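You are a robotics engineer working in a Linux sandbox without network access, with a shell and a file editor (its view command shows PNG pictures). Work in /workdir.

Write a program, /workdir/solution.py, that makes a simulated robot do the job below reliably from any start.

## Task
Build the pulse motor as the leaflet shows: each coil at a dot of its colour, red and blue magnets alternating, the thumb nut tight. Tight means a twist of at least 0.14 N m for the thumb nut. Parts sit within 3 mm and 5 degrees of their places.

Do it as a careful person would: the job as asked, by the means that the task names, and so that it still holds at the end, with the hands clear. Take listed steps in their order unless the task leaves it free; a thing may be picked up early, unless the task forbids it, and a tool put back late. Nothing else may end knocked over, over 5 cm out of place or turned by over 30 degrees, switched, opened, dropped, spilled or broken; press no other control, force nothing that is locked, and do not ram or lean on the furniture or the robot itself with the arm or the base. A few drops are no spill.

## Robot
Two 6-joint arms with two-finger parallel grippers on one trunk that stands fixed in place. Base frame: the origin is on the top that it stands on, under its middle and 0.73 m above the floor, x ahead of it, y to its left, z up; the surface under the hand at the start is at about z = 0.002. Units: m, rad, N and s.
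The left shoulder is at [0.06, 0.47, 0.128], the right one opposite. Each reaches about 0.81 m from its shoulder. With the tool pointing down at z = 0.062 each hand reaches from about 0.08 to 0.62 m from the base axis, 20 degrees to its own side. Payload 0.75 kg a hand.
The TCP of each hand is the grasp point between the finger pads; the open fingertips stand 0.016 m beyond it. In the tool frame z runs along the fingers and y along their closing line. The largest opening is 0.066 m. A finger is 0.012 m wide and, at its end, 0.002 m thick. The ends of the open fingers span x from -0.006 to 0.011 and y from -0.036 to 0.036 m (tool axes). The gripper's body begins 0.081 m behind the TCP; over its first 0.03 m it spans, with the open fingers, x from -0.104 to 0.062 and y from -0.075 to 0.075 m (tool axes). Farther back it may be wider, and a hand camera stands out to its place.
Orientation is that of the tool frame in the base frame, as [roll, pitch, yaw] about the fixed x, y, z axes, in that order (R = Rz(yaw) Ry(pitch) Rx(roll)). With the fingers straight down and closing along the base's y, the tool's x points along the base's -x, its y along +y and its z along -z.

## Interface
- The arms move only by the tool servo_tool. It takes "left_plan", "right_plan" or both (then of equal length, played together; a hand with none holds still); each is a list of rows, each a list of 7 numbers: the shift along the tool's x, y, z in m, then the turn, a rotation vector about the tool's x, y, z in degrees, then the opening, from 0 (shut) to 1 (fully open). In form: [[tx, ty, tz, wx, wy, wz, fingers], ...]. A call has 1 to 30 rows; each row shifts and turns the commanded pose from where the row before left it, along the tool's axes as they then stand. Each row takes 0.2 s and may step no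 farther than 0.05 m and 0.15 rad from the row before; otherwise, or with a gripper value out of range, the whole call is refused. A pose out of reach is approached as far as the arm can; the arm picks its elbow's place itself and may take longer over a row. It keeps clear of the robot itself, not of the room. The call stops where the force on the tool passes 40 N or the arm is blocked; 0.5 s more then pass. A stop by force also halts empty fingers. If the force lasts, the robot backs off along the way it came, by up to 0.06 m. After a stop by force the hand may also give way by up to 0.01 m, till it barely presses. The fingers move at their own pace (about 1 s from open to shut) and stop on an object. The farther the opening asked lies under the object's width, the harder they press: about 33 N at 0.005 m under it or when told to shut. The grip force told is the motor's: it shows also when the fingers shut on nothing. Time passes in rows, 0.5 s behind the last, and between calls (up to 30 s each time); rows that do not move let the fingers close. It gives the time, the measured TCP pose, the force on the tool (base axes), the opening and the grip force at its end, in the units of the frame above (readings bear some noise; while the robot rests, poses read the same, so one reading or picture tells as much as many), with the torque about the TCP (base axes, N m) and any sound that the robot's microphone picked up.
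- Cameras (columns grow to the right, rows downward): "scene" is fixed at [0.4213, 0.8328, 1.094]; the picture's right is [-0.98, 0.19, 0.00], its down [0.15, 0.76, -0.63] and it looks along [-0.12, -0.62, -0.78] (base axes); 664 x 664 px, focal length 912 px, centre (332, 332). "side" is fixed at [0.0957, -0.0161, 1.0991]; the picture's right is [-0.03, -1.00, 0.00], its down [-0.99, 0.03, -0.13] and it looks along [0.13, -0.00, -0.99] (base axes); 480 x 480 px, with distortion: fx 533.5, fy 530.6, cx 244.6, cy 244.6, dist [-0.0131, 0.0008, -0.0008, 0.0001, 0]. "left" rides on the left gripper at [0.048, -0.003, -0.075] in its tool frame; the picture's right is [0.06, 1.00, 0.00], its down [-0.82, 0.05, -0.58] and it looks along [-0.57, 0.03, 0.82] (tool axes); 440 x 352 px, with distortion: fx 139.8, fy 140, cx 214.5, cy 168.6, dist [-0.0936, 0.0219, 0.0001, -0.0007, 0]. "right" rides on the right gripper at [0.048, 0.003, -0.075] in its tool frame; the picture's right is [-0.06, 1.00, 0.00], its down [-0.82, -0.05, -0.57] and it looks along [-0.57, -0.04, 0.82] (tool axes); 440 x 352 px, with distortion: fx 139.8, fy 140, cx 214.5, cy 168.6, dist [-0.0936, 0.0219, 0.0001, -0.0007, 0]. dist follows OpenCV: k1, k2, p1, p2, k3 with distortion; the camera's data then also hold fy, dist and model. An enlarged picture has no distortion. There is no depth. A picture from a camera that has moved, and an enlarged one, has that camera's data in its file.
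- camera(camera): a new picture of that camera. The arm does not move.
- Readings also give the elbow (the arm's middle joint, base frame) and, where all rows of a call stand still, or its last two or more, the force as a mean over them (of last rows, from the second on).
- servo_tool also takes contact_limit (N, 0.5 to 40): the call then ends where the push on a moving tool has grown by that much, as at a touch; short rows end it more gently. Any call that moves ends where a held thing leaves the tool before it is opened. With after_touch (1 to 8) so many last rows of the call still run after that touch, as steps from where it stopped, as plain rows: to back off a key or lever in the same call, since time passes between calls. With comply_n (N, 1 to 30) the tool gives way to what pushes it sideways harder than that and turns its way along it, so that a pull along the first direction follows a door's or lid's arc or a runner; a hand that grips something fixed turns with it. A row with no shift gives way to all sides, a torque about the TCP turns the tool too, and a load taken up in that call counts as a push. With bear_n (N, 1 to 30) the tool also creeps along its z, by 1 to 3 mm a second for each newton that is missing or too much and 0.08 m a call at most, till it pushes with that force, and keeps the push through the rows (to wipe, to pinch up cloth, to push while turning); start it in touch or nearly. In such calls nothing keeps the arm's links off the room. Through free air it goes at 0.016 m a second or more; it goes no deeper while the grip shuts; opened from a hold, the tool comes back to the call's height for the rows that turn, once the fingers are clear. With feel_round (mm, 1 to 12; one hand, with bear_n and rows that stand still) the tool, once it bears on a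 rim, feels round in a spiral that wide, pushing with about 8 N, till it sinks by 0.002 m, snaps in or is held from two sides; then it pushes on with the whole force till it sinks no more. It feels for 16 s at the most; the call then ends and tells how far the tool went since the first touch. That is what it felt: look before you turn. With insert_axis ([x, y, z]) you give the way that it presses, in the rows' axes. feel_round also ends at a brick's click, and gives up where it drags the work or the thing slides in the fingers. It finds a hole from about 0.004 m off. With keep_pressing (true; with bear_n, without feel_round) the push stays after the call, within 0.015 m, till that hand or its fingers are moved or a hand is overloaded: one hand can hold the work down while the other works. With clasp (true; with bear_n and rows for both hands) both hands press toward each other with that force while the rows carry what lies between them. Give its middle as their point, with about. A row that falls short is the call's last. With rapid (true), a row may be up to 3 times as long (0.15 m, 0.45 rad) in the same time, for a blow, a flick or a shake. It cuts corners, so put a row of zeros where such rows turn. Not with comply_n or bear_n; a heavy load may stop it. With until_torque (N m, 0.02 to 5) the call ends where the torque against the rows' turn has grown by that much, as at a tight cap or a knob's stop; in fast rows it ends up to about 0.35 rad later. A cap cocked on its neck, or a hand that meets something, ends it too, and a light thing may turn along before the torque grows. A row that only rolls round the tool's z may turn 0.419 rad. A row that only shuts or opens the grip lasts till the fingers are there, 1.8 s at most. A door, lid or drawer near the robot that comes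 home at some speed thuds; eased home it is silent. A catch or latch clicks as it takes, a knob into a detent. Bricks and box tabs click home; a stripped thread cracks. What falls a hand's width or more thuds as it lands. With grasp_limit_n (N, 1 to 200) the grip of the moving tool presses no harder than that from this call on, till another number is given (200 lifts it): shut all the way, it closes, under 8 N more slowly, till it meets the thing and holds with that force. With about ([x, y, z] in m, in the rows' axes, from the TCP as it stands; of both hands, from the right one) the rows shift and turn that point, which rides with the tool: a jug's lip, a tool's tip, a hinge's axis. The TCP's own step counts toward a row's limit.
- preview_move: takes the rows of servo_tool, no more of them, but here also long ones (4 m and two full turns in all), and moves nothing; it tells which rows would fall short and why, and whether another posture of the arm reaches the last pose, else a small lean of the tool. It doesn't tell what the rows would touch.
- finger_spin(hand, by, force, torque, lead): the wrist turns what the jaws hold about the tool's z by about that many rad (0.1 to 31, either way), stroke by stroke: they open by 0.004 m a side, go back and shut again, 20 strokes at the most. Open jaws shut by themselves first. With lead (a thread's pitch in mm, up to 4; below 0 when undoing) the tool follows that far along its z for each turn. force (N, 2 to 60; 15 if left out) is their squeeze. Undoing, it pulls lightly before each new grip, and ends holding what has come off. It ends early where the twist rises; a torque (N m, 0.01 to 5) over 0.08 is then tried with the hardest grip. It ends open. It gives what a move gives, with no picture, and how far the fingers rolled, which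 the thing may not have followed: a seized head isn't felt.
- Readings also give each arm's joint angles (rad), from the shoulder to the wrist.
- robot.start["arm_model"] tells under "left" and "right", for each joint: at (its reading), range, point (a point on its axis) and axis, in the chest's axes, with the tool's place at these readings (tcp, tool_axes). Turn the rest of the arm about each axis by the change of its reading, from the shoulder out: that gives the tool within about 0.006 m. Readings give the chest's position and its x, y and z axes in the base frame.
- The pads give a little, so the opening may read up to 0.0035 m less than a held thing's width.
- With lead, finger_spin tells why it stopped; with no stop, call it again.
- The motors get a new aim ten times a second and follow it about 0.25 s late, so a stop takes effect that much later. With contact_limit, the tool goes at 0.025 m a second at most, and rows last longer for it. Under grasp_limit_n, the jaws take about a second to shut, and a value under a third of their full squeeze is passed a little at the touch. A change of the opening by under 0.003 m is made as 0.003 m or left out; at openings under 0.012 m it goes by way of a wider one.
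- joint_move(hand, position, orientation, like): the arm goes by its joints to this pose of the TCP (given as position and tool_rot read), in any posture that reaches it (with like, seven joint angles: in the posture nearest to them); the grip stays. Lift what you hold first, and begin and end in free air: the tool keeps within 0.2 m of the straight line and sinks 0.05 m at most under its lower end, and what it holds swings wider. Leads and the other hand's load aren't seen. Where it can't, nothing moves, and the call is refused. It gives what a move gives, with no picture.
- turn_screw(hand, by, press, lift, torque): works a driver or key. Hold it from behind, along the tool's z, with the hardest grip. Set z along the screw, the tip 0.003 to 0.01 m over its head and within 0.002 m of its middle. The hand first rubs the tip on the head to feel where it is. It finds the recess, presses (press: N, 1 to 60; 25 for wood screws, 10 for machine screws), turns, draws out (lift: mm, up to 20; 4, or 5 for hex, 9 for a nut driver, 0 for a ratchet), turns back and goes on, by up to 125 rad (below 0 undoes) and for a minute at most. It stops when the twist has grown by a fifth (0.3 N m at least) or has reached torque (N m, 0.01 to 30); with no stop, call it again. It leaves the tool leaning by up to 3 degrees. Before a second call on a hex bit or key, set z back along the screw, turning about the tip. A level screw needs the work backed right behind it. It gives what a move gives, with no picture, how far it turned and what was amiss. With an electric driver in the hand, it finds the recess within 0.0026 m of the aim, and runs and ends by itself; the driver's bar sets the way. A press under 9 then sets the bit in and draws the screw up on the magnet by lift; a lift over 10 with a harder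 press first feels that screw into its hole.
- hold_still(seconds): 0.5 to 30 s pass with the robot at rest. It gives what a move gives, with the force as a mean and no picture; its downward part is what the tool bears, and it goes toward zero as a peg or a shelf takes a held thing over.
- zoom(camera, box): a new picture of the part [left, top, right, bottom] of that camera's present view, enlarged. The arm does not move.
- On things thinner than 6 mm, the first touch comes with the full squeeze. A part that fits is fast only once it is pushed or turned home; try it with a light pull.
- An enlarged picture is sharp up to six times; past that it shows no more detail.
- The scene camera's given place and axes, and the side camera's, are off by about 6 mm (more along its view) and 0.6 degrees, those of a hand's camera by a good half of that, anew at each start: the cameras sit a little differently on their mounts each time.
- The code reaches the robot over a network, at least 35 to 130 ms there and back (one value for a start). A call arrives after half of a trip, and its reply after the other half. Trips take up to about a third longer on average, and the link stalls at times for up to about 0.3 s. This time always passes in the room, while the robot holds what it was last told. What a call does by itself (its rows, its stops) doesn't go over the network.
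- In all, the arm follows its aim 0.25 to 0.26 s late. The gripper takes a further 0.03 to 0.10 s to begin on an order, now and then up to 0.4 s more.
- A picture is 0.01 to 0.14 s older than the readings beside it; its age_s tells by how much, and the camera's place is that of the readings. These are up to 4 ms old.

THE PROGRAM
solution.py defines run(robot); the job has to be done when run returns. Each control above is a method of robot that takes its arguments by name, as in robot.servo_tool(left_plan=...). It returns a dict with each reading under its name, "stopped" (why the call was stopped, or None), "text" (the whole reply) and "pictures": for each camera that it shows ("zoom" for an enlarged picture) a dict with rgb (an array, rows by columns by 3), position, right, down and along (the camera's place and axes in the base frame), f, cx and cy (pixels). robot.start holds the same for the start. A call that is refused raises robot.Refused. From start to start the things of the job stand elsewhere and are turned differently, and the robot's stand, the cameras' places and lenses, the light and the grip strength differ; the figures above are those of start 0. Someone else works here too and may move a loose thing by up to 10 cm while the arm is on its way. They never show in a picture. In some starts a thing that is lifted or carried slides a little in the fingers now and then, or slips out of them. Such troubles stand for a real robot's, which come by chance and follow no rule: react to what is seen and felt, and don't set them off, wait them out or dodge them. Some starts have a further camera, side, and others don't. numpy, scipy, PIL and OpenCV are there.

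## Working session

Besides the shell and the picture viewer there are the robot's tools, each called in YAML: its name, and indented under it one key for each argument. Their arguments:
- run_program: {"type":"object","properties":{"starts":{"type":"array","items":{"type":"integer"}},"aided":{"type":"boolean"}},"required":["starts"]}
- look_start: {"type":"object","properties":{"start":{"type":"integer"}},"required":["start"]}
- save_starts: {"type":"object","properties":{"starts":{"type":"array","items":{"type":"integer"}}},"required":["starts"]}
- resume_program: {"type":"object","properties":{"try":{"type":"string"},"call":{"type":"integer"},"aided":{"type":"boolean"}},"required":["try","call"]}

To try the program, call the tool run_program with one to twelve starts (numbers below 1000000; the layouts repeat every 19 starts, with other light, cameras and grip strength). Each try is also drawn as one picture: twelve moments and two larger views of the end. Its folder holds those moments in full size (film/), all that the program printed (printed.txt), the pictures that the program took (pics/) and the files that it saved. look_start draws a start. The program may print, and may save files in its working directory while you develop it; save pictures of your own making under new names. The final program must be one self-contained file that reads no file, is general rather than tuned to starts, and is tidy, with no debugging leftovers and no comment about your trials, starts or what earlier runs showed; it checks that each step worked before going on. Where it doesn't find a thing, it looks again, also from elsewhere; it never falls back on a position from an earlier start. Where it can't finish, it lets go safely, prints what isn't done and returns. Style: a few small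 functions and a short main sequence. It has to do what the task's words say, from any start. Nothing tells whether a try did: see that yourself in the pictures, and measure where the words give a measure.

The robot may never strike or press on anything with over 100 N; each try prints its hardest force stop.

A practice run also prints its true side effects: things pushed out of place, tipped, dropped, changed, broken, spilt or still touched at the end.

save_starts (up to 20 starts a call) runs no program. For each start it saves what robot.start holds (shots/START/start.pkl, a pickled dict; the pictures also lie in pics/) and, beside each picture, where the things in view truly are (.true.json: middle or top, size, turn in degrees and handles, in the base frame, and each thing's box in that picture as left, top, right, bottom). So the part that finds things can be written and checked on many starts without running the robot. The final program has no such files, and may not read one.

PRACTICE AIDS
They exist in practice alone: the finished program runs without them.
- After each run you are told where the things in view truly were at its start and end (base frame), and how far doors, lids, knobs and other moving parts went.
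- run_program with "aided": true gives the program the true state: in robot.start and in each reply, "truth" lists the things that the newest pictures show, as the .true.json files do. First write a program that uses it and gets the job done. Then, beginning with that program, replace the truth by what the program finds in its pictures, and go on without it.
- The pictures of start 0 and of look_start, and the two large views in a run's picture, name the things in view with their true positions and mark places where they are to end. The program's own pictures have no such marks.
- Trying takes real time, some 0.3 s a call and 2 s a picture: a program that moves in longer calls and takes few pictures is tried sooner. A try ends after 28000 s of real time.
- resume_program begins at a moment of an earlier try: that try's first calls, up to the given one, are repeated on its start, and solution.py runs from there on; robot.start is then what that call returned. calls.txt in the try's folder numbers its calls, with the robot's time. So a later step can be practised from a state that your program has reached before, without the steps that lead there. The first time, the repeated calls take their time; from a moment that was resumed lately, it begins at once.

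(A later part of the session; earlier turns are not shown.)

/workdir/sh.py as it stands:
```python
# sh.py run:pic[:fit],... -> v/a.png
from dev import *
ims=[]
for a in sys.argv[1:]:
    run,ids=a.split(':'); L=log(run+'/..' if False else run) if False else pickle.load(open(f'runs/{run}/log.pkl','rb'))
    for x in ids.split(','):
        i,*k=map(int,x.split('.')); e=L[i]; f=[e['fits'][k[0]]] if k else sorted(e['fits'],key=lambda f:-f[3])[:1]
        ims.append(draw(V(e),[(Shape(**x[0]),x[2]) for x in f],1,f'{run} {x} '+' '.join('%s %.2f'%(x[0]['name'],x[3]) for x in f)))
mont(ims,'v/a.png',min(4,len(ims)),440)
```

run_program:
  starts: [20,21,22,23,25,26,28,29,31,34]
  aided: true

```text
start 20: the program ran to its end; ended at 1217 s after 731 calls; force stops 0; side effects: none; picture: runs/020_start20/film.png
truly, at the start (base frame, m): stator base middle [0.372, -0.061, 0.047], turned 178.0 degrees; yellow stator coil middle [0.214, 0.046, 0.013], turned 81.0 degrees; green stator coil middle [0.309, 0.25, 0.013], turned -124.0 degrees; white stator coil middle [0.411, 0.099, 0.013], turned -142.0 degrees; yellow stator coil middle [0.386, 0.224, 0.013], turned 117.0 degrees; green stator coil middle [0.245, 0.206, 0.013], turned 95.0 degrees; white stator coil middle [0.293, 0.114, 0.013], turned -103.0 degrees; brass spacer middle [0.132, 0.222, 0.013], turned -69.0 degrees; magnet rotor middle [0.251, -0.296, 0.016], turned 22.0 degrees; red magnet plug middle [0.116, -0.007, 0.012], turned 79.0 degrees; blue magnet plug middle [0.029, -0.141, 0.012], turned -56.0 degrees; red magnet plug middle [0.242, -0.126, 0.014], turned -134.0 degrees; blue magnet plug middle [0.152, -0.088, 0.013], turned 26.0 degrees; thrust collar middle [0.17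, 0.292, 0.007], turned 74.0 degrees; thumb nut middle [0.408, 0.316, 0.011], turned 148.0 degrees; terminal nut middle [0.285, 0.38, 0.011], turned -90.0 degrees
truly, at the end (base frame, m): stator base middle [0.37, -0.063, 0.047], turned 176.0 degrees; yellow stator coil middle [0.322, -0.066, 0.029], turned 36.0 degrees; green stator coil middle [0.343, -0.11, 0.029], turned -18.0 degrees; white stator coil middle [0.349, -0.027, 0.029], turned 53.0 degrees; yellow stator coil middle [0.418, -0.074, 0.029], turned 39.0 degrees; green stator coil middle [0.397, -0.031, 0.029], turned 71.0 degrees; white stator coil middle [0.391, -0.113, 0.029], turned -37.0 degrees; brass spacer middle [0.37, -0.07, 0.031], turned -15.0 degrees; magnet rotor middle [0.369, -0.07, 0.058], turned 23.0 degrees; red magnet plug middle [0.326, -0.089, 0.059], turned 62.0 degrees; blue magnet plug middle [0.388, -0.114, 0.059], turned -103.0 degrees; red magnet plug middle [0.413, -0.052, 0.059], turned -151.0 degrees; blue magnet plug middle [0.351, -0.026, 0.059], turned -9.0 degrees; thrust collar middle [0.37, -0.071, 0.077], turned -163.0 degrees; thumb nut middle [0.37, -0.07, 0.091], turned -115.0 degrees; fuse cartridge middle [0.37, 0.448, 0.018], turned -90.0 degrees
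Mishap: injected drop of the spacer.
Mishap: no spacer is to be seen where a hand can get at it.
Mishap: no spacer is to be seen where a hand can get at it.
Mishap: the fingers do not get down beside the spacer.
Mishap: injected drop of the yellow coil.
Mishap: injected drop of the yellow coil.
Mishap: injected drop of the white coil.
The motor is built.
calls 731 pics 255 sim t 1217.0 real 1939 in calls 1423

start 21: the program ran to its end; ended at 1211 s after 590 calls; force stops 0; side effects: none; picture: runs/020_start21/film.png
truly, at the start (base frame, m): stator base middle [0.336, -0.076, 0.047], turned -84.0 degrees; yellow stator coil middle [0.137, -0.038, 0.011], turned -48.0 degrees; green stator coil middle [0.35, 0.162, 0.013], turned -172.0 degrees; white stator coil middle [0.476, 0.093, 0.013], turned -53.0 degrees; yellow stator coil middle [0.489, 0.173, 0.013], turned -180.0 degrees; green stator coil middle [0.205, 0.127, 0.013], turned -24.0 degrees; white stator coil middle [0.361, 0.082, 0.013], turned -50.0 degrees; brass spacer middle [0.27, 0.07, 0.015], turned 75.0 degrees; magnet rotor middle [0.342, -0.287, 0.016], turned -79.0 degrees; red magnet plug middle [0.465, -0.048, 0.014], turned -165.0 degrees; blue magnet plug middle [0.15, -0.282, 0.012], turned 170.0 degrees; red magnet plug middle [0.187, 0.025, 0.012], turned -135.0 degrees; blue magnet plug middle [0.157, -0.106, 0.012], turned 90.0 degrees; thrust collar middle [0.226, 0.195, 0.007], turned -61.0 degrees; thumb nut middle [0.383, 0.221, 0.011], turned 33.0 degrees; terminal nut middle [0.335, 0.33, 0.011], turned -90.0 degrees
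truly, at the end (base frame, m): stator base middle [0.332, -0.083, 0.047], turned -77.0 degrees; yellow stator coil middle [0.35, -0.129, 0.029], turned -151.0 degrees; green stator coil middle [0.293, -0.068, 0.029], turned -139.0 degrees; white stator coil middle [0.304, -0.114, 0.029], turned -91.0 degrees; yellow stator coil middle [0.328, -0.034, 0.029], turned 103.0 degrees; green stator coil middle [0.385, -0.095, 0.029], turned 59.0 degrees; white stator coil middle [0.374, -0.049, 0.029], turned 83.0 degrees; brass spacer middle [0.339, -0.081, 0.031], turned 79.0 degrees; magnet rotor middle [0.244, -0.058, 0.034], turned -65.0 degrees; red magnet plug middle [0.202, -0.08, 0.023], turned -165.0 degrees; blue magnet plug middle [0.263, -0.099, 0.046], turned 168.0 degrees; red magnet plug middle [0.284, -0.035, 0.047], turned -163.0 degrees; blue magnet plug middle [0.223, -0.015, 0.025], turned 76.0 degrees; thrust collar middle [0.21, -0.035, 0.007], turned -60.0 degrees; thumb nut middle [0.383, 0.221, 0.011], turned 33.0 degrees; bleed resistor middle [0.363, 0.398, 0.013], turned -95.0 degrees
Mishap: injected drop of the yellow coil.
Mishap: injected drop of the collar.
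Mishap: the collar is not in the hand.
Mishap: the collar is not where it was.
Mishap: the fingers do not get down beside the collar.
Mishap: the rotor is nowhere to be seen.
Mishap: the rotor is nowhere to be seen.
Mishap: the rotor is nowhere to be seen.
Mishap: the rotor is nowhere to be seen.
Not done: collar, thumb nut.
calls 590 pics 205 sim t 1211.4 real 2197 in calls 1418

start 22: the program ran to its end; ended at 468 s after 261 calls; force stops 0; side effects: none; picture: runs/020_start22/film.png
truly, at the start (base frame, m): stator base middle [0.326, 0.006, 0.047], turned -90.0 degrees; yellow stator coil middle [0.116, 0.044, 0.011], turned 58.0 degrees; green stator coil middle [0.255, 0.217, 0.013], turned -24.0 degrees; white stator coil middle [0.438, 0.154, 0.013], turned -6.0 degrees; yellow stator coil middle [0.387, 0.235, 0.013], turned -11.0 degrees; green stator coil middle [0.083, 0.234, 0.011], turned 102.0 degrees; white stator coil middle [0.195, 0.11, 0.012], turned 125.0 degrees; brass spacer middle [0.53, 0.275, 0.013], turned 167.0 degrees; magnet rotor middle [0.415, -0.234, 0.016], turned 24.0 degrees; red magnet plug middle [0.186, -0.255, 0.012], turned 20.0 degrees; blue magnet plug middle [0.29, -0.232, 0.014], turned 34.0 degrees; red magnet plug middle [0.473, -0.056, 0.014], turned 3.0 degrees; blue magnet plug middle [0.285, -0.102, 0.014], turned 25.0 degrees; thrust collar middle [0.349, 0.15, 0.007], turned -135.0 degrees; thumb nut middle [0.432, 0.308, 0.011], turned 172.0 degrees; leaflet middle [0.624, -0.06, 0.133], turned -92.0 degrees
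truly, at the end (base frame, m): stator base middle [0.326, 0.007, 0.047], turned -91.0 degrees; yellow stator coil middle [0.116, 0.044, 0.011], turned 58.0 degrees; green stator coil middle [0.255, 0.217, 0.013], turned -24.0 degrees; white stator coil middle [0.438, 0.154, 0.013], turned -6.0 degrees; yellow stator coil middle [0.387, 0.235, 0.013], turned -11.0 degrees; green stator coil middle [0.083, 0.234, 0.011], turned 102.0 degrees; white stator coil middle [0.195, 0.11, 0.012], turned 125.0 degrees; brass spacer middle [0.53, 0.275, 0.013], turned 167.0 degrees; magnet rotor middle [0.415, -0.234, 0.016], turned 24.0 degrees; red magnet plug middle [0.186, -0.255, 0.012], turned 20.0 degrees; blue magnet plug middle [0.29, -0.232, 0.014], turned 34.0 degrees; red magnet plug middle [0.473, -0.056, 0.014], turned 3.0 degrees; blue magnet plug middle [0.285, -0.102, 0.014], turned 25.0 degrees; thrust collar middle [0.349, 0.15, 0.007], turned -135.0 degrees; thumb nut middle [0.432, 0.308, 0.011], turned 172.0 degrees; bleed resistor middle [0.363, 0.448, 0.013], turned -95.0 degrees
Mishap: the spacer is not where it was.
Mishap: the spacer is not where it was.
Mishap: the fingers do not get down beside the spacer.
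Mishap: no spacer is to be seen where a hand can get at it.
Mishap: no spacer is to be seen where a hand can get at it.
Mishap: the spacer is not where it was.
Mishap: no spacer is to be seen where a hand can get at it.
Mishap: no spacer is to be seen where a hand can get at it.
Not done: spacer, yellow coil, green coil, white coil, yellow coil, green coil, white coil, rotor, red magnet, red magnet, blue magnet, blue magnet, collar, thumb nut.
calls 261 pics 138 sim t 467.8 real 846 in calls 400

start 23: the program ran to its end; ended at 1099 s after 665 calls; force stops 0; side effects: none; picture: runs/020_start23/film.png
truly, at the start (base frame, m): stator base middle [0.341, -0.055, 0.047], turned -99.0 degrees; yellow stator coil middle [0.148, 0.089, 0.012], turned -73.0 degrees; green stator coil middle [0.275, 0.212, 0.013], turned -48.0 degrees; white stator coil middle [0.43, 0.095, 0.013], turned 1.0 degrees; yellow stator coil middle [0.417, 0.18, 0.013], turned 33.0 degrees; green stator coil middle [0.137, 0.163, 0.011], turned -90.0 degrees; white stator coil middle [0.374, 0.108, 0.013], turned 159.0 degrees; brass spacer middle [0.252, 0.282, 0.014], turned 70.0 degrees; magnet rotor middle [0.307, -0.279, 0.016], turned -111.0 degrees; red magnet plug middle [0.063, -0.139, 0.012], turned -11.0 degrees; blue magnet plug middle [0.423, -0.247, 0.014], turned -160.0 degrees; red magnet plug middle [0.163, 0.017, 0.014], turned -110.0 degrees; blue magnet plug middle [0.175, -0.153, 0.014], turned 161.0 degrees; thrust collar middle [0.085, 0.265, 0.005], turned -154.0 degrees; thumb nut middle [0.419, 0.264, 0.011], turned 91.0 degrees; terminal nut middle [0.35, 0.33, 0.011], turned -90.0 degrees
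truly, at the end (base frame, m): stator base middle [0.347, -0.064, 0.047], turned -113.0 degrees; yellow stator coil middle [0.335, -0.111, 0.029], turned -106.0 degrees; green stator coil middle [0.326, -0.028, 0.029], turned -170.0 degrees; white stator coil middle [0.402, -0.062, 0.029], turned -63.0 degrees; yellow stator coil middle [0.373, -0.023, 0.029], turned 20.0 degrees; green stator coil middle [0.383, -0.106, 0.029], turned -34.0 degrees; white stator coil middle [0.306, -0.072, 0.029], turned -119.0 degrees; brass spacer middle [0.354, -0.067, 0.031], turned -152.0 degrees; magnet rotor middle [0.353, -0.067, 0.058], turned -116.0 degrees; red magnet plug middle [0.332, -0.11, 0.059], turned -26.0 degrees; blue magnet plug middle [0.31, -0.045, 0.059], turned -148.0 degrees; red magnet plug middle [0.374, -0.024, 0.059], turned -148.0 degrees; blue magnet plug middle [0.396, -0.088, 0.059], turned 136.0 degrees; thrust collar middle [0.354, -0.066, 0.077], turned 35.0 degrees; thumb nut middle [0.354, -0.067, 0.091], turned -166.0 degrees; fuse cartridge middle [0.37, 0.398, 0.018], turned -90.0 degrees
Mishap: the spacer is not where it was.
Mishap: injected drop of the green coil.
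Mishap: injected drop of the collar.
Mishap: injected drop of the thumb nut.
The motor is built.
calls 665 pics 196 sim t 1098.6 real 1736 in calls 1281

start 25: the program ran to its end; ended at 1317 s after 784 calls; force stops 0; side effects: none; picture: runs/020_start25/film.png
truly, at the start (base frame, m): stator base middle [0.281, -0.053, 0.047], turned -92.0 degrees; yellow stator coil middle [0.11, -0.032, 0.011], turned 53.0 degrees; green stator coil middle [0.223, 0.098, 0.013], turned -5.0 degrees; white stator coil middle [0.41, 0.074, 0.013], turned -10.0 degrees; yellow stator coil middle [0.435, 0.157, 0.013], turned -85.0 degrees; green stator coil middle [0.298, 0.192, 0.013], turned -117.0 degrees; white stator coil middle [0.296, 0.102, 0.013], turned -146.0 degrees; brass spacer middle [0.502, 0.296, 0.013], turned -130.0 degrees; magnet rotor middle [0.094, -0.167, 0.015], turned -92.0 degrees; red magnet plug middle [0.436, 0.005, 0.014], turned 67.0 degrees; blue magnet plug middle [0.252, -0.298, 0.014], turned 132.0 degrees; red magnet plug middle [0.142, 0.088, 0.012], turned 126.0 degrees; blue magnet plug middle [0.429, -0.1, 0.014], turned -96.0 degrees; thrust collar middle [0.4, 0.219, 0.007], turned -150.0 degrees; thumb nut middle [0.453, 0.283, 0.011], turned -10.0 degrees; terminal nut middle [0.285, 0.33, 0.011], turned -90.0 degrees
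truly, at the end (base frame, m): stator base middle [0.281, -0.053, 0.047], turned -92.0 degrees; yellow stator coil middle [0.288, -0.101, 0.029], turned 7.0 degrees; green stator coil middle [0.329, -0.078, 0.029], turned 42.0 degrees; white stator coil middle [0.33, -0.031, 0.029], turned 88.0 degrees; yellow stator coil middle [0.29, -0.005, 0.029], turned -77.0 degrees; green stator coil middle [0.247, -0.028, 0.029], turned -159.0 degrees; white stator coil middle [0.246, -0.076, 0.029], turned -165.0 degrees; brass spacer middle [0.289, -0.053, 0.031], turned 27.0 degrees; magnet rotor middle [0.289, -0.053, 0.058], turned -104.0 degrees; red magnet plug middle [0.242, -0.041, 0.059], turned 136.0 degrees; blue magnet plug middle [0.277, -0.099, 0.059], turned 156.0 degrees; red magnet plug middle [0.335, -0.064, 0.059], turned 86.0 degrees; blue magnet plug middle [0.3, -0.006, 0.059], turned -57.0 degrees; thrust collar middle [0.272, -0.02, 0.029], turned -55.0 degrees; thumb nut middle [0.453, 0.283, 0.011], turned -10.0 degrees; fuse cartridge middle [0.37, 0.398, 0.018], turned -90.0 degrees
Mishap: the left arm stopped: stopped in row 4 (left hand): the held thing left the tool; the commanded pose is now the measured one.
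Mishap: the yellow coil is not in the hand.
Mishap: injected drop of the yellow coil.
Mishap: the left arm stopped: stopped in row 5 (left hand): the held thing left the tool; the commanded pose is now the measured one.
Mishap: the fingers do not get down beside the rotor.
Mishap: injected drop of the red magnet.
Mishap: injected drop of the blue magnet.
Mishap: injected drop of the blue magnet.
Mishap: injected drop of the collar.
Mishap: the collar is not where it was.
Mishap: the fingers do not get down beside the collar.
Mishap: the collar is not where it was.
Mishap: the collar is not where it was.
Mishap: the fingers do not get down beside the collar.
Mishap: the collar is not where it was.
Mishap: the collar is not where it was.
Not done: collar, thumb nut.
calls 784 pics 293 sim t 1317.1 real 1938 in calls 1373

start 26: the program ran to its end; ended at 967 s after 643 calls; force stops 0; side effects: none; picture: runs/020_start26/film.png
truly, at the start (base frame, m): stator base middle [0.316, -0.018, 0.047], turned -100.0 degrees; yellow stator coil middle [0.197, 0.114, 0.012], turned -107.0 degrees; green stator coil middle [0.34, 0.256, 0.013], turned -73.0 degrees; white stator coil middle [0.398, 0.183, 0.013], turned -73.0 degrees; yellow stator coil middle [0.474, 0.196, 0.013], turned 98.0 degrees; green stator coil middle [0.199, 0.192, 0.012], turned -122.0 degrees; white stator coil middle [0.275, 0.138, 0.013], turned -128.0 degrees; brass spacer middle [0.259, 0.287, 0.015], turned -80.0 degrees; magnet rotor middle [0.348, -0.309, 0.016], turned 102.0 degrees; red magnet plug middle [0.465, 0.0, 0.014], turned 172.0 degrees; blue magnet plug middle [0.284, -0.146, 0.014], turned 88.0 degrees; red magnet plug middle [0.131, -0.331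, 0.012], turned 43.0 degrees; blue magnet plug middle [0.481, -0.189, 0.014], turned -82.0 degrees; thrust collar middle [0.452, 0.053, 0.007], turned -114.0 degrees; thumb nut middle [0.397, 0.253, 0.011], turned 96.0 degrees; terminal nut middle [0.335, 0.38, 0.011], turned -90.0 degrees
truly, at the end (base frame, m): stator base middle [0.309, -0.013, 0.047], turned -125.0 degrees; yellow stator coil middle [0.287, -0.056, 0.029], turned -132.0 degrees; green stator coil middle [0.334, -0.061, 0.029], turned -56.0 degrees; white stator coil middle [0.267, -0.013, 0.029], turned -78.0 degrees; yellow stator coil middle [0.342, 0.022, 0.029], turned 129.0 degrees; green stator coil middle [0.295, 0.026, 0.029], turned 103.0 degrees; white stator coil middle [0.362, -0.022, 0.029], turned -101.0 degrees; brass spacer middle [0.315, -0.018, 0.031], turned -103.0 degrees; magnet rotor middle [0.314, -0.017, 0.058], turned 51.0 degrees; red magnet plug middle [0.351, -0.048, 0.059], turned 142.0 degrees; blue magnet plug middle [0.284, -0.055, 0.059], turned 109.0 degrees; red magnet plug middle [0.277, 0.013, 0.059], turned 93.0 degrees; blue magnet plug middle [0.345, 0.02, 0.059], turned -42.0 degrees; thrust collar middle [0.314, -0.017, 0.077], turned -66.0 degrees; thumb nut middle [0.315, -0.017, 0.091], turned 102.0 degrees; bleed resistor middle [0.363, 0.448, 0.013], turned -95.0 degrees
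Mishap: injected drop of the blue magnet.
Mishap: injected drop of the collar.
Mishap: the collar does not go home.
Mishap: injected drop of the thumb nut.
The motor is built.
calls 643 pics 187 sim t 966.8 real 1588 in calls 1180

start 28: the program ran to its end; ended at 1304 s after 793 calls; force stops 0; side effects: none; picture: runs/020_start28/film.png
truly, at the start (base frame, m): stator base middle [0.345, 0.022, 0.047], turned -86.0 degrees; yellow stator coil middle [0.151, 0.087, 0.013], turned 78.0 degrees; green stator coil middle [0.16, 0.291, 0.013], turned -27.0 degrees; white stator coil middle [0.351, 0.214, 0.013], turned 96.0 degrees; yellow stator coil middle [0.388, 0.277, 0.013], turned -91.0 degrees; green stator coil middle [0.151, 0.158, 0.013], turned 44.0 degrees; white stator coil middle [0.263, 0.204, 0.013], turned -6.0 degrees; brass spacer middle [0.212, 0.366, 0.015], turned -10.0 degrees; magnet rotor middle [0.409, -0.318, 0.016], turned 160.0 degrees; red magnet plug middle [0.178, -0.078, 0.014], turned -103.0 degrees; blue magnet plug middle [0.243, -0.132, 0.014], turned 60.0 degrees; red magnet plug middle [0.2, -0.206, 0.014], turned -36.0 degrees; blue magnet plug middle [0.352, -0.126, 0.014], turned -55.0 degrees; thrust collar middle [0.332, 0.138, 0.007], turned -84.0 degrees; thumb nut middle [0.221, 0.272, 0.011], turned 12.0 degrees; leaflet middle [0.581, 0.013, 0.133], turned -90.0 degrees
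truly, at the end (base frame, m): stator base middle [0.337, 0.023, 0.047], turned -101.0 degrees; yellow stator coil middle [0.354, 0.068, 0.029], turned -1.0 degrees; green stator coil middle [0.309, 0.053, 0.029], turned -128.0 degrees; white stator coil middle [0.39, 0.037, 0.029], turned 115.0 degrees; yellow stator coil middle [0.335, -0.025, 0.029], turned 9.0 degrees; green stator coil middle [0.381, -0.01, 0.029], turned -26.0 degrees; white stator coil middle [0.299, 0.006, 0.029], turned -107.0 degrees; brass spacer middle [0.344, 0.021, 0.031], turned 160.0 degrees; magnet rotor middle [0.344, 0.022, 0.058], turned 161.0 degrees; red magnet plug middle [0.36, 0.067, 0.059], turned -34.0 degrees; blue magnet plug middle [0.299, 0.037, 0.059], turned 21.0 degrees; red magnet plug middle [0.329, -0.024, 0.059], turned -137.0 degrees; blue magnet plug middle [0.39, 0.006, 0.059], turned -44.0 degrees; thrust collar middle [0.344, 0.021, 0.077], turned -101.0 degrees; thumb nut middle [0.345, 0.021, 0.091], turned -178.0 degrees; fuse cartridge middle [0.37, 0.448, 0.018], turned -90.0 degrees
Mishap: injected drop of the spacer.
Mishap: the spacer slid in the fingers.
Mishap: the spacer is not where it was.
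Mishap: no spacer is to be seen where a hand can get at it.
Mishap: the spacer does not show in the hand.
Mishap: the left arm stopped: stopped in row 6 (left hand): the held thing left the tool; the commanded pose is now the measured one.
Mishap: the yellow coil is not where it was.
Mishap: injected drop of the rotor.
Mishap: injected drop of the red magnet.
Mishap: the collar is not where it was.
Mishap: injected drop of the thumb nut.
The motor is built.
calls 793 pics 270 sim t 1304.3 real 2125 in calls 1596

start 29: the program ran to its end; ended at 857 s after 545 calls; force stops 0; side effects: none; picture: runs/020_start29/film.png
truly, at the start (base frame, m): stator base middle [0.354, 0.008, 0.047], turned -91.0 degrees; yellow stator coil middle [0.21, 0.138, 0.013], turned -25.0 degrees; green stator coil middle [0.335, 0.215, 0.013], turned -40.0 degrees; white stator coil middle [0.392, 0.134, 0.013], turned -61.0 degrees; yellow stator coil middle [0.397, 0.215, 0.013], turned 3.0 degrees; green stator coil middle [0.252, 0.212, 0.013], turned 124.0 degrees; white stator coil middle [0.205, 0.027, 0.013], turned -101.0 degrees; brass spacer middle [0.468, 0.021, 0.015], turned 165.0 degrees; magnet rotor middle [0.372, -0.195, 0.016], turned 169.0 degrees; red magnet plug middle [0.229, -0.258, 0.014], turned 159.0 degrees; blue magnet plug middle [0.105, -0.278, 0.012], turned -53.0 degrees; red magnet plug middle [0.3, -0.305, 0.014], turned 0.0 degrees; blue magnet plug middle [0.238, -0.149, 0.014], turned -166.0 degrees; thrust collar middle [0.412, 0.263, 0.007], turned -102.0 degrees; thumb nut middle [0.489, 0.224, 0.011], turned -104.0 degrees; leaflet middle [0.619, 0.01, 0.133], turned -90.0 degrees
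truly, at the end (base frame, m): stator base middle [0.347, 0.021, 0.047], turned -99.0 degrees; yellow stator coil middle [0.347, -0.028, 0.029], turned -25.0 degrees; green stator coil middle [0.318, 0.05, 0.029], turned -171.0 degrees; white stator coil middle [0.4, 0.036, 0.029], turned -22.0 degrees; yellow stator coil middle [0.363, 0.067, 0.029], turned 63.0 degrees; green stator coil middle [0.391, -0.011, 0.029], turned 173.0 degrees; white stator coil middle [0.31, 0.002, 0.029], turned -63.0 degrees; brass spacer middle [0.355, 0.019, 0.031], turned 145.0 degrees; magnet rotor middle [0.355, 0.019, 0.058], turned -119.0 degrees; red magnet plug middle [0.313, 0.042, 0.059], turned 159.0 degrees; blue magnet plug middle [0.378, 0.061, 0.059], turned 178.0 degrees; red magnet plug middle [0.396, -0.005, 0.059], turned -149.0 degrees; blue magnet plug middle [0.331, -0.022, 0.059], turned 155.0 degrees; thrust collar middle [0.355, 0.019, 0.077], turned -105.0 degrees; thumb nut middle [0.355, 0.02, 0.091], turned -26.0 degrees; voltmeter middle [0.303, 0.448, 0.014], turned -86.0 degrees
Mishap: injected drop of the red magnet.
Mishap: injected drop of the collar.
The motor is built.
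calls 545 pics 166 sim t 857.2 real 1397 in calls 1014

start 31: the program ran to its end; ended at 1025 s after 632 calls; force stops 0; side effects: none; picture: runs/020_start31/film.png
truly, at the start (base frame, m): stator base middle [0.333, 0.003, 0.047], turned -89.0 degrees; yellow stator coil middle [0.154, 0.133, 0.011], turned 10.0 degrees; green stator coil middle [0.242, 0.185, 0.013], turned -13.0 degrees; white stator coil middle [0.449, 0.136, 0.013], turned 6.0 degrees; yellow stator coil middle [0.308, 0.237, 0.013], turned 46.0 degrees; green stator coil middle [0.174, 0.222, 0.011], turned -35.0 degrees; white stator coil middle [0.365, 0.167, 0.013], turned 108.0 degrees; brass spacer middle [0.183, 0.291, 0.013], turned 135.0 degrees; magnet rotor middle [0.402, -0.203, 0.016], turned -64.0 degrees; red magnet plug middle [0.468, 0.035, 0.014], turned 31.0 degrees; blue magnet plug middle [0.248, -0.311, 0.014], turned 1.0 degrees; red magnet plug middle [0.201, -0.332, 0.013], turned -17.0 degrees; blue magnet plug middle [0.228, -0.256, 0.014], turned 168.0 degrees; thrust collar middle [0.238, 0.284, 0.007], turned -180.0 degrees; thumb nut middle [0.452, 0.345, 0.011], turned -70.0 degrees; terminal nut middle [0.335, 0.38, 0.011], turned -90.0 degrees
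truly, at the end (base frame, m): stator base middle [0.331, 0.006, 0.047], turned -88.0 degrees; yellow stator coil middle [0.34, -0.042, 0.029], turned -29.0 degrees; green stator coil middle [0.381, -0.017, 0.029], turned 28.0 degrees; white stator coil middle [0.38, 0.03, 0.029], turned 96.0 degrees; yellow stator coil middle [0.337, 0.053, 0.029], turned -12.0 degrees; green stator coil middle [0.297, 0.028, 0.029], turned -144.0 degrees; white stator coil middle [0.298, -0.02, 0.029], turned 84.0 degrees; brass spacer middle [0.339, 0.006, 0.031], turned 128.0 degrees; magnet rotor middle [0.338, 0.006, 0.058], turned -55.0 degrees; red magnet plug middle [0.377, 0.034, 0.059], turned 104.0 degrees; blue magnet plug middle [0.31, 0.045, 0.059], turned 130.0 degrees; red magnet plug middle [0.299, -0.021, 0.059], turned 18.0 degrees; blue magnet plug middle [0.366, -0.033, 0.059], turned 173.0 degrees; thrust collar middle [0.339, 0.006, 0.077], turned -51.0 degrees; thumb nut middle [0.339, 0.006, 0.091], turned -63.0 degrees; voltmeter middle [0.303, 0.448, 0.014], turned -86.0 degrees
Mishap: injected drop of the spacer.
Mishap: injected drop of the white coil.
Mishap: the rotor is not where it was.
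Mishap: injected drop of the blue magnet.
Mishap: injected drop of the collar.
The motor is built.
calls 632 pics 205 sim t 1025.4 real 1703 in calls 1187

start 34: the program ran to its end; ended at 981 s after 600 calls; force stops 0; side effects: none; picture: runs/020_start34/film.png
truly, at the start (base frame, m): stator base middle [0.288, 0.004, 0.047], turned -87.0 degrees; yellow stator coil middle [0.112, 0.064, 0.011], turned -78.0 degrees; green stator coil middle [0.351, 0.169, 0.013], turned -19.0 degrees; white stator coil middle [0.421, -0.004, 0.013], turned -43.0 degrees; yellow stator coil middle [0.424, 0.112, 0.013], turned -88.0 degrees; green stator coil middle [0.27, 0.203, 0.013], turned -162.0 degrees; white stator coil middle [0.253, 0.142, 0.013], turned 157.0 degrees; brass spacer middle [0.139, -0.108, 0.013], turned -41.0 degrees; magnet rotor middle [0.314, -0.244, 0.016], turned 0.0 degrees; red magnet plug middle [0.206, -0.335, 0.014], turned -59.0 degrees; blue magnet plug middle [0.23, -0.123, 0.014], turned 25.0 degrees; red magnet plug middle [0.099, -0.248, 0.012], turned 55.0 degrees; blue magnet plug middle [0.32, -0.376, 0.014], turned -104.0 degrees; thrust collar middle [0.336, 0.234, 0.007], turned 98.0 degrees; thumb nut middle [0.362, 0.29, 0.011], turned 11.0 degrees; leaflet middle [0.575, -0.023, 0.133], turned -89.0 degrees
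truly, at the end (base frame, m): stator base middle [0.285, 0.012, 0.047], turned -97.0 degrees; yellow stator coil middle [0.286, -0.036, 0.029], turned -85.0 degrees; green stator coil middle [0.331, -0.018, 0.029], turned 17.0 degrees; white stator coil middle [0.249, -0.007, 0.029], turned -40.0 degrees; yellow stator coil middle [0.298, 0.058, 0.029], turned 135.0 degrees; green stator coil middle [0.254, 0.04, 0.029], turned -130.0 degrees; white stator coil middle [0.336, 0.029, 0.029], turned -101.0 degrees; brass spacer middle [0.293, 0.011, 0.031], turned -116.0 degrees; magnet rotor middle [0.293, 0.011, 0.058], turned 13.0 degrees; red magnet plug middle [0.34, 0.022, 0.059], turned 45.0 degrees; blue magnet plug middle [0.304, -0.036, 0.059], turned 17.0 degrees; red magnet plug middle [0.246, 0.0, 0.059], turned -156.0 degrees; blue magnet plug middle [0.282, 0.058, 0.059], turned 159.0 degrees; thrust collar middle [0.292, 0.011, 0.077], turned 110.0 degrees; thumb nut middle [0.293, 0.011, 0.091], turned -30.0 degrees; fuse cartridge middle [0.37, 0.448, 0.018], turned -90.0 degrees
Mishap: injected drop of the spacer.
Mishap: injected drop of the green coil.
Mishap: the rotor is not where it was.
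Mishap: injected drop of the red magnet.
Mishap: injected drop of the thumb nut.
The motor is built.
calls 600 pics 180 sim t 980.7 real 1611 in calls 1121
```

```bash
cd /workdir && grep -v "^   \[pic .* q 0\.[0-4]" runs/020_start22/log.txt | cut -c1-200 | head -170
```

```text
   [pic 1 base q 0.79 c 1.00]
   [pic 2 base q 0.86 c 1.00]
   [pic 3 base q 0.90 c 0.82]
   [pic 4 base q 0.86 c 1.00]
   [pic 5 base q 0.85 c 1.00]
   [pic 6 base q 0.90 c 1.00]
   [pic 7 base q 0.82 c 1.00]
   [pic 8 base q 0.86 c 1.00]
   [pic 9 base q 0.86 c 1.00]
   [pic 10 base q 0.91 c 1.00]
   [pic 11 base q 0.87 c 1.00]
   [pic 12 base q 0.88 c 1.00]
   [pic 13 base q 0.90 c 1.00]
   [pic 14 base q 0.87 c 1.00]
   [pic 15 base q 0.86 c 1.00]
misfit 0.7340286344226982
   [pic 16 leaflet q 1.00 c 1.00]
   [pic 17 leaflet q 1.00 c 1.00]
   [pic 21 red magnet q 0.97 c 0.97]
  found red magnet [474.84 -53.26  14.64] tilt 0 low 3.1 room 44.9
   [pic 23 blue magnet q 0.57 c 0.41]
   [pic 24 collar q 0.51 c 0.47]
   [pic 26 thumb nut q 0.51 c 0.43]
   [pic 29 blue magnet q 0.83 c 1.00]
  found blue magnet [ 286.26 -101.06   12.17] tilt 0 low 0.7 room 40.0
   [pic 34 red magnet q 0.86 c 1.00]
  found red magnet [ 186.03 -256.61    9.78] tilt 0 low -1.7 room 142.8
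   [pic 35 blue magnet q 0.86 c 1.00]
  found blue magnet [ 289.89 -234.11   11.33] tilt 0 low -0.2 room 96.3
   [pic 37 white coil q 0.73 c 0.00]
   [pic 38 rotor q 0.99 c 1.00]
  found rotor [ 415.76 -232.55   14.42] tilt 0 low 0.5 room 89.6
   [pic 48 yellow coil q 0.85 c 1.00]
  found yellow coil [120.13  44.21   9.4 ] tilt 0 low -1.6 room 73.0
   [pic 50 spacer q 0.69 c 0.67]
  found spacer [251.51  -2.5   14.15] tilt 0 low 1.4 room 4.9
   [pic 51 white coil q 0.94 c 1.00]
  found white coil [196.16 111.92  11.29] tilt 0 low 0.3 room 84.8
   [pic 54 white coil q 0.90 c 0.79]
  found white coil [440.41 154.66  12.79] tilt 0 low 1.8 room 82.0
   [pic 55 collar q 1.00 c 0.88]
  found collar [351.77 151.2    5.33] tilt 0 low 0.6 room 65.9
   [pic 59 yellow coil q 0.99 c 1.00]
  found yellow coil [386.37 235.57  12.61] tilt 0 low 1.6 room 80.2
   [pic 60 thumb nut q 0.94 c 0.77]
  found thumb nut [434.84 307.68  12.62] tilt 0 low 3.9 room 69.9
   [pic 62 green coil q 1.00 c 0.99]
  found green coil [256.95 218.76  12.41] tilt 0 low 1.4 room 105.4
   [pic 64 green coil q 0.92 c 0.81]
  found green coil [ 85.85 235.3   11.18] tilt 0 low 0.2 room 131.1
FOUND leaflet [525.53 660.47   3.04] [ 0. -1. -0.]
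FOUND leaflet [531.31 -53.04   3.3 ] [-0. -1. -3.]
FOUND base [334.98   7.38   1.98] [  0.   0. -91.]
STATE s0 109 194.8
spacer cost 9.5 left lean 0 None call 109
Mishap: the spacer is not where it was.
   at call 111
STATE t112 112 203.8
   [pic 66 base q 0.87 c 1.00]
  host [-0.13  0.04 -0.28  0.02  0.05 -0.01] [335.02   7.51   1.7 ]
   [pic 69 spacer q 0.76 c 0.00]
   [pic 71 spacer q 0.80 c 0.99]
  found spacer [251.41   0.24  10.33] tilt 105 low -1.6 room 5.0
   [pic 73 spacer q 0.62 c 0.33]
  ends foot 0.62 top 0.00 colour 4.0 of 4.0
  ends [252.66  -0.2    9.07] [-0.02  0.97  0.25]
   [pic 75 spacer q 0.78 c 0.67]
   [pic 76 spacer q 0.76 c 1.00]
   [pic 77 spacer q 0.57 c 0.97]
   [pic 78 spacer q 0.60 c 0.86]
  found spacer [250.32  -1.4   19.79] tilt 70 low 7.0 room -1.1
   [pic 79 spacer q 0.58 c 0.83]
   [pic 79 spacer q 0.57 c 0.58]
  ends foot 0.58 top 0.57 colour 5.7 of 14.0
  ends [248.56  -7.86  25.8 ] [-0.1  -0.9   0.43]
  found spacer [250.95  18.08  17.17] tilt 101 low 5.9 room 1.6
   [pic 80 spacer q 0.74 c 0.61]
   [pic 80 spacer q 0.81 c 0.67]
  ends foot 0.74 top 0.81 colour 0.0 of 0.0
  ends [253.37  19.56  15.02] [-0.02 -1.    0.  ]
  found spacer [201.78  87.17  48.99] tilt 85 low 38.9 room 26.7
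spacer cost 3.7 right lean 11 None call 142
Mishap: the spacer is not where it was.
   at call 146
STATE t147 147 274.6
spacer cost 16.4 right lean 90 [ -0.5    0.87   0.   186.38 -11.04  10.  ] call 150
   [pic 82 spacer q 0.80 c 0.67]
  seen [-7.47  3.01  0.2  -2.14  5.34 -0.04] [250.61  32.14   7.5 ]
Mishap: the fingers do not get down beside the spacer.
   at call 155
STATE t156 156 292.4
   [pic 83 base q 0.85 c 1.00]
  host [-0.81 -0.52  0.17  0.16  0.03 -0.18] [334.52   8.33   1.87]
   [pic 85 spacer q 0.65 c 0.99]
   [pic 86 spacer q 0.59 c 1.00]
  found spacer [250.74   2.05  25.56] tilt 30 low 10.1 room 3.9
  ends foot 0.36 top 0.36 colour 32.0 of 32.0
  ends [250.37   1.26  14.89] [-0.01 -0.54  0.84]
  found spacer [251.01  22.19  24.  ] tilt 82 low 13.4 room 2.2
   [pic 89 spacer q 0.51 c 1.00]
   [pic 89 spacer q 0.52 c 0.93]
  ends foot 0.51 top 0.52 colour 25.6 of 32.0
  ends [254.56  21.35  12.59] [ 0.02 -0.99 -0.11]
   [pic 91 spacer q 0.67 c 0.67]
   [pic 92 spacer q 0.81 c 0.43]
   [pic 93 spacer q 0.73 c 1.00]
   [pic 94 spacer q 0.53 c 1.00]
  found spacer [251.75  23.96  29.33] tilt 33 low 13.8 room 7.5
  ends foot 0.32 top 0.32 colour 32.0 of 32.0
  ends [250.93  18.58  17.97] [0.04 0.58 0.81]
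  found spacer [205.37  38.52  35.04] tilt 105 low 23.1 room 36.0
   [pic 98 spacer q 0.65 c 1.00]
  found spacer [291.61  23.56  81.04] tilt 65 low 67.5 room 41.3
  ends foot 0.23 top 0.10 colour 0.0 of 32.0
  ends [287.42  22.61  90.05] [-0.92  0.01  0.39]
   [pic 101 spacer q 0.56 c 1.00]
   [pic 102 spacer q 0.57 c 1.00]
   [pic 107 spacer q 0.73 c 0.43]
  found spacer [527.16  54.8    9.63] tilt 109 low -2.9 room 0.8
   [pic 109 spacer q 0.61 c 1.00]
   [pic 109 spacer q 0.56 c 1.00]
  ends foot 0.61 top 0.56 colour 0.0 of 32.0
  ends [529.29  51.38   4.38] [ 0.99 -0.05  0.11]
Mishap: no spacer is to be seen where a hand can get at it.
   at call 200
STATE t201 201 371.7
   [pic 110 base q 0.89 c 1.00]
  host [ 1.21  0.76  0.26 -0.12 -0.18 -0.1 ] [335.25   7.11   2.13]
   [pic 112 spacer q 0.55 c 1.00]
   [pic 113 spacer q 0.73 c 1.00]
   [pic 114 spacer q 0.75 c 1.00]
   [pic 115 spacer q 0.75 c 1.00]
  found spacer [529.35 101.94   1.61] tilt 81 low -9.3 room -3.2
   [pic 116 spacer q 0.72 c 0.43]
   [pic 116 spacer q 0.55 c 0.86]
  ends foot 0.72 top 0.55 colour 13.9 of 32.0
  ends [530.26 101.75   3.35] [-0.86  0.   -0.52]
  found spacer [530.86 128.57  -3.79] tilt 104 low -15.6 room -6.1
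  found spacer [525.07  82.15  27.51] tilt 81 low 16.6 room 12.3
Mishap: no spacer is to be seen where a hand can get at it.
   at call 214
STATE t215 215 393.6
   [pic 117 base q 0.90 c 1.00]
  host [-0.48  0.06  0.03 -0.15  0.01  0.05] [335.32   7.59   2.16]
   [pic 119 spacer q 0.77 c 1.00]
   [pic 120 spacer q 0.70 c 0.43]
   [pic 122 spacer q 0.78 c 0.40]
  found spacer [523.18  47.68  19.25] tilt 71 low 6.7 room 8.7
   [pic 123 spacer q 0.57 c 0.94]
   [pic 123 spacer q 0.57 c 1.00]
  ends foot 0.57 top 0.57 colour 31.8 of 32.0
  ends [522.32  47.27  18.58] [-0.83 -0.   -0.56]
  found spacer [527.47 101.84   9.46] tilt 109 low -3.1 room 2.2
   [pic 124 spacer q 0.61 c 1.00]
   [pic 124 spacer q 0.61 c 0.47]
  ends foot 0.61 top 0.61 colour 0.0 of 32.0
  ends [527.87 103.67   7.22] [-0.87  0.01 -0.49]
spacer cost 13.4 left lean 69 [  0.5    0.87   0.   173.62 -11.04  10.  ] call 230
Mishap: the spacer is not where it was.
   at call 232
STATE t233 233 427.4
Mishap: no spacer is to be seen where a hand can get at it.
   at call 236
STATE t237 237 431.5
   [pic 126 base q 0.89 c 1.00]
  host [-0.02 -0.25 -0.14  0.08  0.09 -0.05] [335.07   7.61   2.01]
   [pic 129 spacer q 0.74 c 1.00]
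  found spacer [541.37  40.91 -30.36] tilt 114 low -43.7 room -31.5
   [pic 134 spacer q 0.83 c 1.00]
   [pic 135 spacer q 0.78 c 0.97]
```

```bash
cd /workdir && for s in 26 23 28 34 29 20 31; do echo == $s; grep -E "grip off|  nut|twist" runs/020_start$s/log.txt | cut -c1-160; done
```

```text
== 26
  grip off [ 0.28  0.13 -0.41] [([0.316, -0.018], -100.0)]
  nut [0.38 0.61 7.81] tilt 0.1 friction 0.04 gap 25.9 33.1 call 570
  grip off [ 0.13 -0.22  0.03] [([0.312, -0.016], -107.0)]
  nut [-4.91  1.18  6.37] tilt 0.2 friction 0.07 gap 25.9 32.6 call 577
  grip off [0.13 0.36 0.08] [([0.311, -0.016], -107.0)]
  nut [-5.03  0.35  5.51] tilt 0.2 friction 0.07 gap 25.9 32.9 call 586
  grip off [ 0.63  0.12 -0.24] [([0.31, -0.015], -109.0)]
  nut [-6.76  0.96  3.21] tilt 0.4 friction 0.07 gap 25.9 32.9 call 596
  grip off [ 0.5  -0.31  1.14] [([0.309, -0.015], -110.0)]
  nut [-6.26  0.4   2.84] tilt 0.2 friction 0.04 gap 25.9 33.2 call 609
  grip off [-0.15  0.31 -0.29] [([0.308, -0.015], -112.0)]
  nut [-8.54  0.43  1.18] tilt 0.5 friction 0.08 gap 25.7 33.4 call 620
  grip off [0.33 0.32 0.61] [([0.309, -0.013], -125.0)]
  nut [-8.31  0.68  0.73] tilt 0.3 friction 0.09 gap 25.9 33.1 call 634
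  twist 0.24
== 23
  grip off [-0.13 -0.66 -1.01] [([0.341, -0.055], -99.0)]
  nut [ 0.13 -1.48  7.77] tilt 0.8 friction 0.05 gap 25.8 31.9 call 577
  grip off [0.33 0.53 0.31] [([0.343, -0.058], -103.0)]
  nut [-3.11 -4.28  5.33] tilt 0.1 friction 0.11 gap 25.5 32.5 call 584
  grip off [-0.42 -0.47 -0.29] [([0.345, -0.062], -107.0)]
  nut [-6.78 -6.9   4.68] tilt 0.1 friction 0.07 gap 25.8 32.0 call 593
  grip off [-0.39 -0.2  -0.26] [([0.345, -0.062], -107.0)]
  nut [-6.48 -6.39  4.14] tilt 0.3 friction 0.07 gap 26.1 32.6 call 607
  grip off [ 0.63 -0.17  0.49] [([0.346, -0.065], -110.0)]
  nut [-10.52  -8.59   1.77] tilt 0.4 friction 0.07 gap 26.1 32.2 call 617
  grip off [ 0.27 -0.01  0.83] [([0.346, -0.065], -110.0)]
  nut [-10.12  -8.33   1.31] tilt 0.3 friction 0.05 gap 26.1 31.7 call 635
  grip off [0.15 0.61 0.82] [([0.347, -0.064], -113.0)]
  nut [-9.27 -9.12  0.92] tilt 0.4 friction 0.06 gap 25.8 32.3 call 654
  twist 0.16
  twist 0.14
  twist 0.23
== 28
  grip off [-0.38  0.3  -1.17] [([0.341, 0.02], -98.0)]
  nut [-1.56  0.61  5.27] tilt 0.6 friction 0.06 gap 26.1 22.5 call 714
  grip off [ 0.02 -0.62  0.48] [([0.341, 0.02], -98.0)]
  nut [-1.26  0.25  4.18] tilt 0.5 friction 0.07 gap 26.2 22.2 call 724
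  grip off [-0.68  0.04 -0.07] [([0.339, 0.021], -99.0)]
  nut [-0.95  2.14  3.95] tilt 0.3 friction 0.06 gap 26.2 21.5 call 732
  grip off [-0.25 -0.04  1.3 ] [([0.338, 0.022], -100.0)]
  nut [-0.96  3.67  2.58] tilt 0.7 friction 0.09 gap 26.1 21.5 call 742
  grip off [-0.39  0.   -0.59] [([0.337, 0.023], -101.0)]
  nut [-0.43  4.33  1.71] tilt 1.1 friction 0.07 gap 26.0 21.8 call 756
  grip off [-0.45  0.3   0.41] [([0.337, 0.023], -101.0)]
  nut [-0.14  4.33  0.27] tilt 0.4 friction 0.05 gap 26.0 21.8 call 768
  grip off [ 0.15 -0.32  0.43] [([0.337, 0.023], -101.0)]
  nut [-0.5   3.96 -0.13] tilt 1.5 friction 0.05 gap 26.2 22.1 call 785
  twist 0.25
== 34
  grip off [ 0.19 -0.05  0.64] [([0.288, 0.004], -87.0)]
  nut [-0.59 -0.12  8.94] tilt 0.2 friction 0.08 gap 25.6 32.7 call 516
  grip off [0.95 0.1  0.2 ] [([0.287, 0.006], -90.0)]
  nut [-1.61  1.83  7.13] tilt 0.4 friction 0.09 gap 25.8 32.6 call 533
  grip off [ 0.42  0.38 -0.82] [([0.287, 0.006], -91.0)]
  nut [-0.52  1.91  6.59] tilt 0.3 friction 0.08 gap 25.8 33.2 call 542
  grip off [-0.61  0.24 -0.15] [([0.287, 0.008], -94.0)]
  nut [0.02 3.81 5.  ] tilt 0.2 friction 0.09 gap 26.0 33.3 call 551
  grip off [-0.3   0.11  1.23] [([0.287, 0.007], -93.0)]
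  nut [-0.36  3.39  3.64] tilt 0.2 friction 0.08 gap 26.0 32.9 call 561
  grip off [0.17 0.46 0.49] [([0.287, 0.007], -93.0)]
  nut [-1.31  3.09  2.81] tilt 0.2 friction 0.08 gap 26.0 33.4 call 569
  grip off [-0.54 -0.18  0.43] [([0.286, 0.01], -95.0)]
  nut [-0.67  5.46  2.25] tilt 0.2 friction 0.06 gap 25.8 33.5 call 581
  grip off [-0.04  0.2  -0.65] [([0.285, 0.012], -97.0)]
  nut [-0.65  7.44  1.16] tilt 0.3 friction 0.07 gap 26.0 32.9 call 592
  twist 0.22
== 29
  grip off [-0.63 -0.27 -0.33] [([0.354, 0.008], -91.0)]
  nut [ 0.27 -0.24  7.54] tilt 0.3 friction 0.06 gap 25.9 33.2 call 472
  grip off [-0.14 -0.5  -0.64] [([0.352, 0.012], -94.0)]
  nut [ 2.33 -2.65  7.25] tilt 0.1 friction 0.04 gap 26.0 32.8 call 480
  grip off [ 0.16  0.55 -1.19] [([0.351, 0.014], -96.0)]
  nut [ 4.75 -3.41  5.09] tilt 0.2 friction 0.07 gap 26.0 33.0 call 487
  grip off [-1.18 -1.12 -0.69] [([0.35, 0.016], -95.0)]
  nut [ 5.61 -5.37  4.22] tilt 0.9 friction 0.07 gap 26.0 33.7 call 504
  grip off [-0.3   0.15 -1.14] [([0.35, 0.016], -95.0)]
  nut [ 6.02 -5.01  3.58] tilt 0.2 friction 0.07 gap 26.0 32.3 call 516
  grip off [ 0.16 -0.37  0.3 ] [([0.349, 0.017], -96.0)]
  nut [ 7.9  -5.51  2.28] tilt 0.2 friction 0.02 gap 26.0 33.0 call 528
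  grip off [0.12 0.5  0.2 ] [([0.347, 0.021], -99.0)]
  nut [ 9.79 -8.7   1.37] tilt 0.4 friction 0.06 gap 25.7 32.6 call 537
  twist 0.22
== 20
  grip off [ 0.02  0.54 -0.38] [([0.372, -0.061], 178.0)]
  nut [0.11 1.06 7.26] tilt 0.2 friction 0.09 gap 26.1 24.3 call 661
  grip off [-0.38  0.09 -0.02] [([0.372, -0.061], 178.0)]
  nut [0.31 1.27 6.95] tilt 0.5 friction 0.08 gap 26.1 24.5 call 668
  grip off [ 0.35 -0.51 -1.16] [([0.372, -0.062], 177.0)]
  nut [0.61 0.25 5.54] tilt 0.3 friction 0.04 gap 26.1 23.9 call 679
  grip off [0.05 0.66 0.13] [([0.372, -0.063], 177.0)]
  nut [-0.3  -0.2   4.25] tilt 0.3 friction 0.06 gap 25.7 24.2 call 688
  grip off [0.27 0.44 0.16] [([0.372, -0.063], 177.0)]
  nut [-0.35  0.28  2.98] tilt 0.4 friction 0.07 gap 26.1 24.1 call 699
  grip off [-0.34 -0.51 -1.  ] [([0.37, -0.063], 176.0)]
  nut [-1.43  0.5   2.57] tilt 1.0 friction 0.05 gap 26.1 24.0 call 708
  grip off [-0.02 -0.02  0.71] [([0.37, -0.063], 176.0)]
  nut [-1.51  0.32  1.87] tilt 0.2 friction 0.06 gap 26.1 24.2 call 719
  twist 0.21
  twist 0.18
  twist 0.10
  twist 0.25
== 31
  grip off [0.44 0.08 0.72] [([0.333, 0.003], -89.0)]
  nut [ 0.09 -0.81  7.12] tilt 0.3 friction 0.06 gap 25.8 23.8 call 552
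  grip off [-0.53  0.32  0.42] [([0.333, 0.003], -89.0)]
  nut [ 0.77 -0.77  5.57] tilt 0.6 friction 0.08 gap 25.8 23.9 call 561
  grip off [-0.03 -0.24  0.44] [([0.332, 0.003], -89.0)]
  nut [ 0.08 -0.73  4.62] tilt 1.0 friction 0.06 gap 26.1 23.7 call 569
  grip off [ 0.23 -0.15 -0.81] [([0.332, 0.002], -89.0)]
  nut [-0.76 -1.34  3.46] tilt 0.2 friction 0.09 gap 26.1 24.4 call 577
  grip off [ 0.23 -0.24 -1.18] [([0.332, 0.003], -88.0)]
  nut [-0.45 -1.01  2.82] tilt 0.9 friction 0.07 gap 26.1 23.8 call 594
  grip off [ 0.05 -0.27 -0.21] [([0.331, 0.006], -88.0)]
  nut [0.22 2.14 1.  ] tilt 0.6 friction 0.08 gap 26.1 24.0 call 606
  grip off [0.32 0.17 1.19] [([0.331, 0.006], -88.0)]
  nut [1.34 1.49 0.2 ] tilt 1.5 friction 0.06 gap 26.1 23.8 call 622
  twist 0.20
  twist 0.22
  twist 0.24
```

```bash
cd /workdir && sed -n 565,590p runs/020_start26/calls.txt | cut -c1-220; ls runs/020_start26 runs/020_start26/pics | head -60; python3 sh.py 020_start22:50,71,78,80,107,115,122,134
```

```text
565 826.7 s servo_tool
566 827.5 s servo_tool
567 828.2 s servo_tool
568 829.0 s servo_tool
569 830.3 s servo_tool
570 831.3 s servo_tool
571 837.8 s servo_tool
572 838.8 s servo_tool
573 842.9 s servo_tool
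574 843.0 s zoom
575 844.2 s servo_tool
576 845.6 s servo_tool
577 846.6 s servo_tool
578 850.7 s servo_tool
579 851.7 s servo_tool
580 855.8 s servo_tool
581 855.9 s zoom
582 857.1 s servo_tool
583 857.9 s servo_tool
584 858.6 s servo_tool
585 860.0 s servo_tool
586 860.9 s servo_tool
587 865.0 s servo_tool
588 866.0 s servo_tool
589 870.1 s servo_tool
590 870.2 s zoom
runs/020_start26:
calls.txt
film
film.png
log.pkl
log.txt
pics
printed.txt
s0.pkl
s1.pkl
s10.pkl
s11.pkl
s12.pkl
s13.pkl
s14.pkl
s2.pkl
s3.pkl
s4.pkl
s5.pkl
s6.pkl
s7.pkl
s8.pkl
s9.pkl
solution.py
t342.pkl
t422.pkl
t458.pkl
t493.pkl

runs/020_start26/pics:
000_left.json
000_left.png
000_right.json
000_right.png
000_scene.json
000_scene.png
000_side.json
000_side.png
006_zoom.json
006_zoom.png
007_zoom.json
007_zoom.png
010_zoom.json
010_zoom.png
012_zoom.json
012_zoom.png
015_zoom.json
015_zoom.png
017_zoom.json
017_zoom.png
020_zoom.json
020_zoom.png
022_zoom.json
022_zoom.png
025_zoom.json
025_zoom.png
029_zoom.json
029_zoom.png
031_zoom.json
031_zoom.png
```

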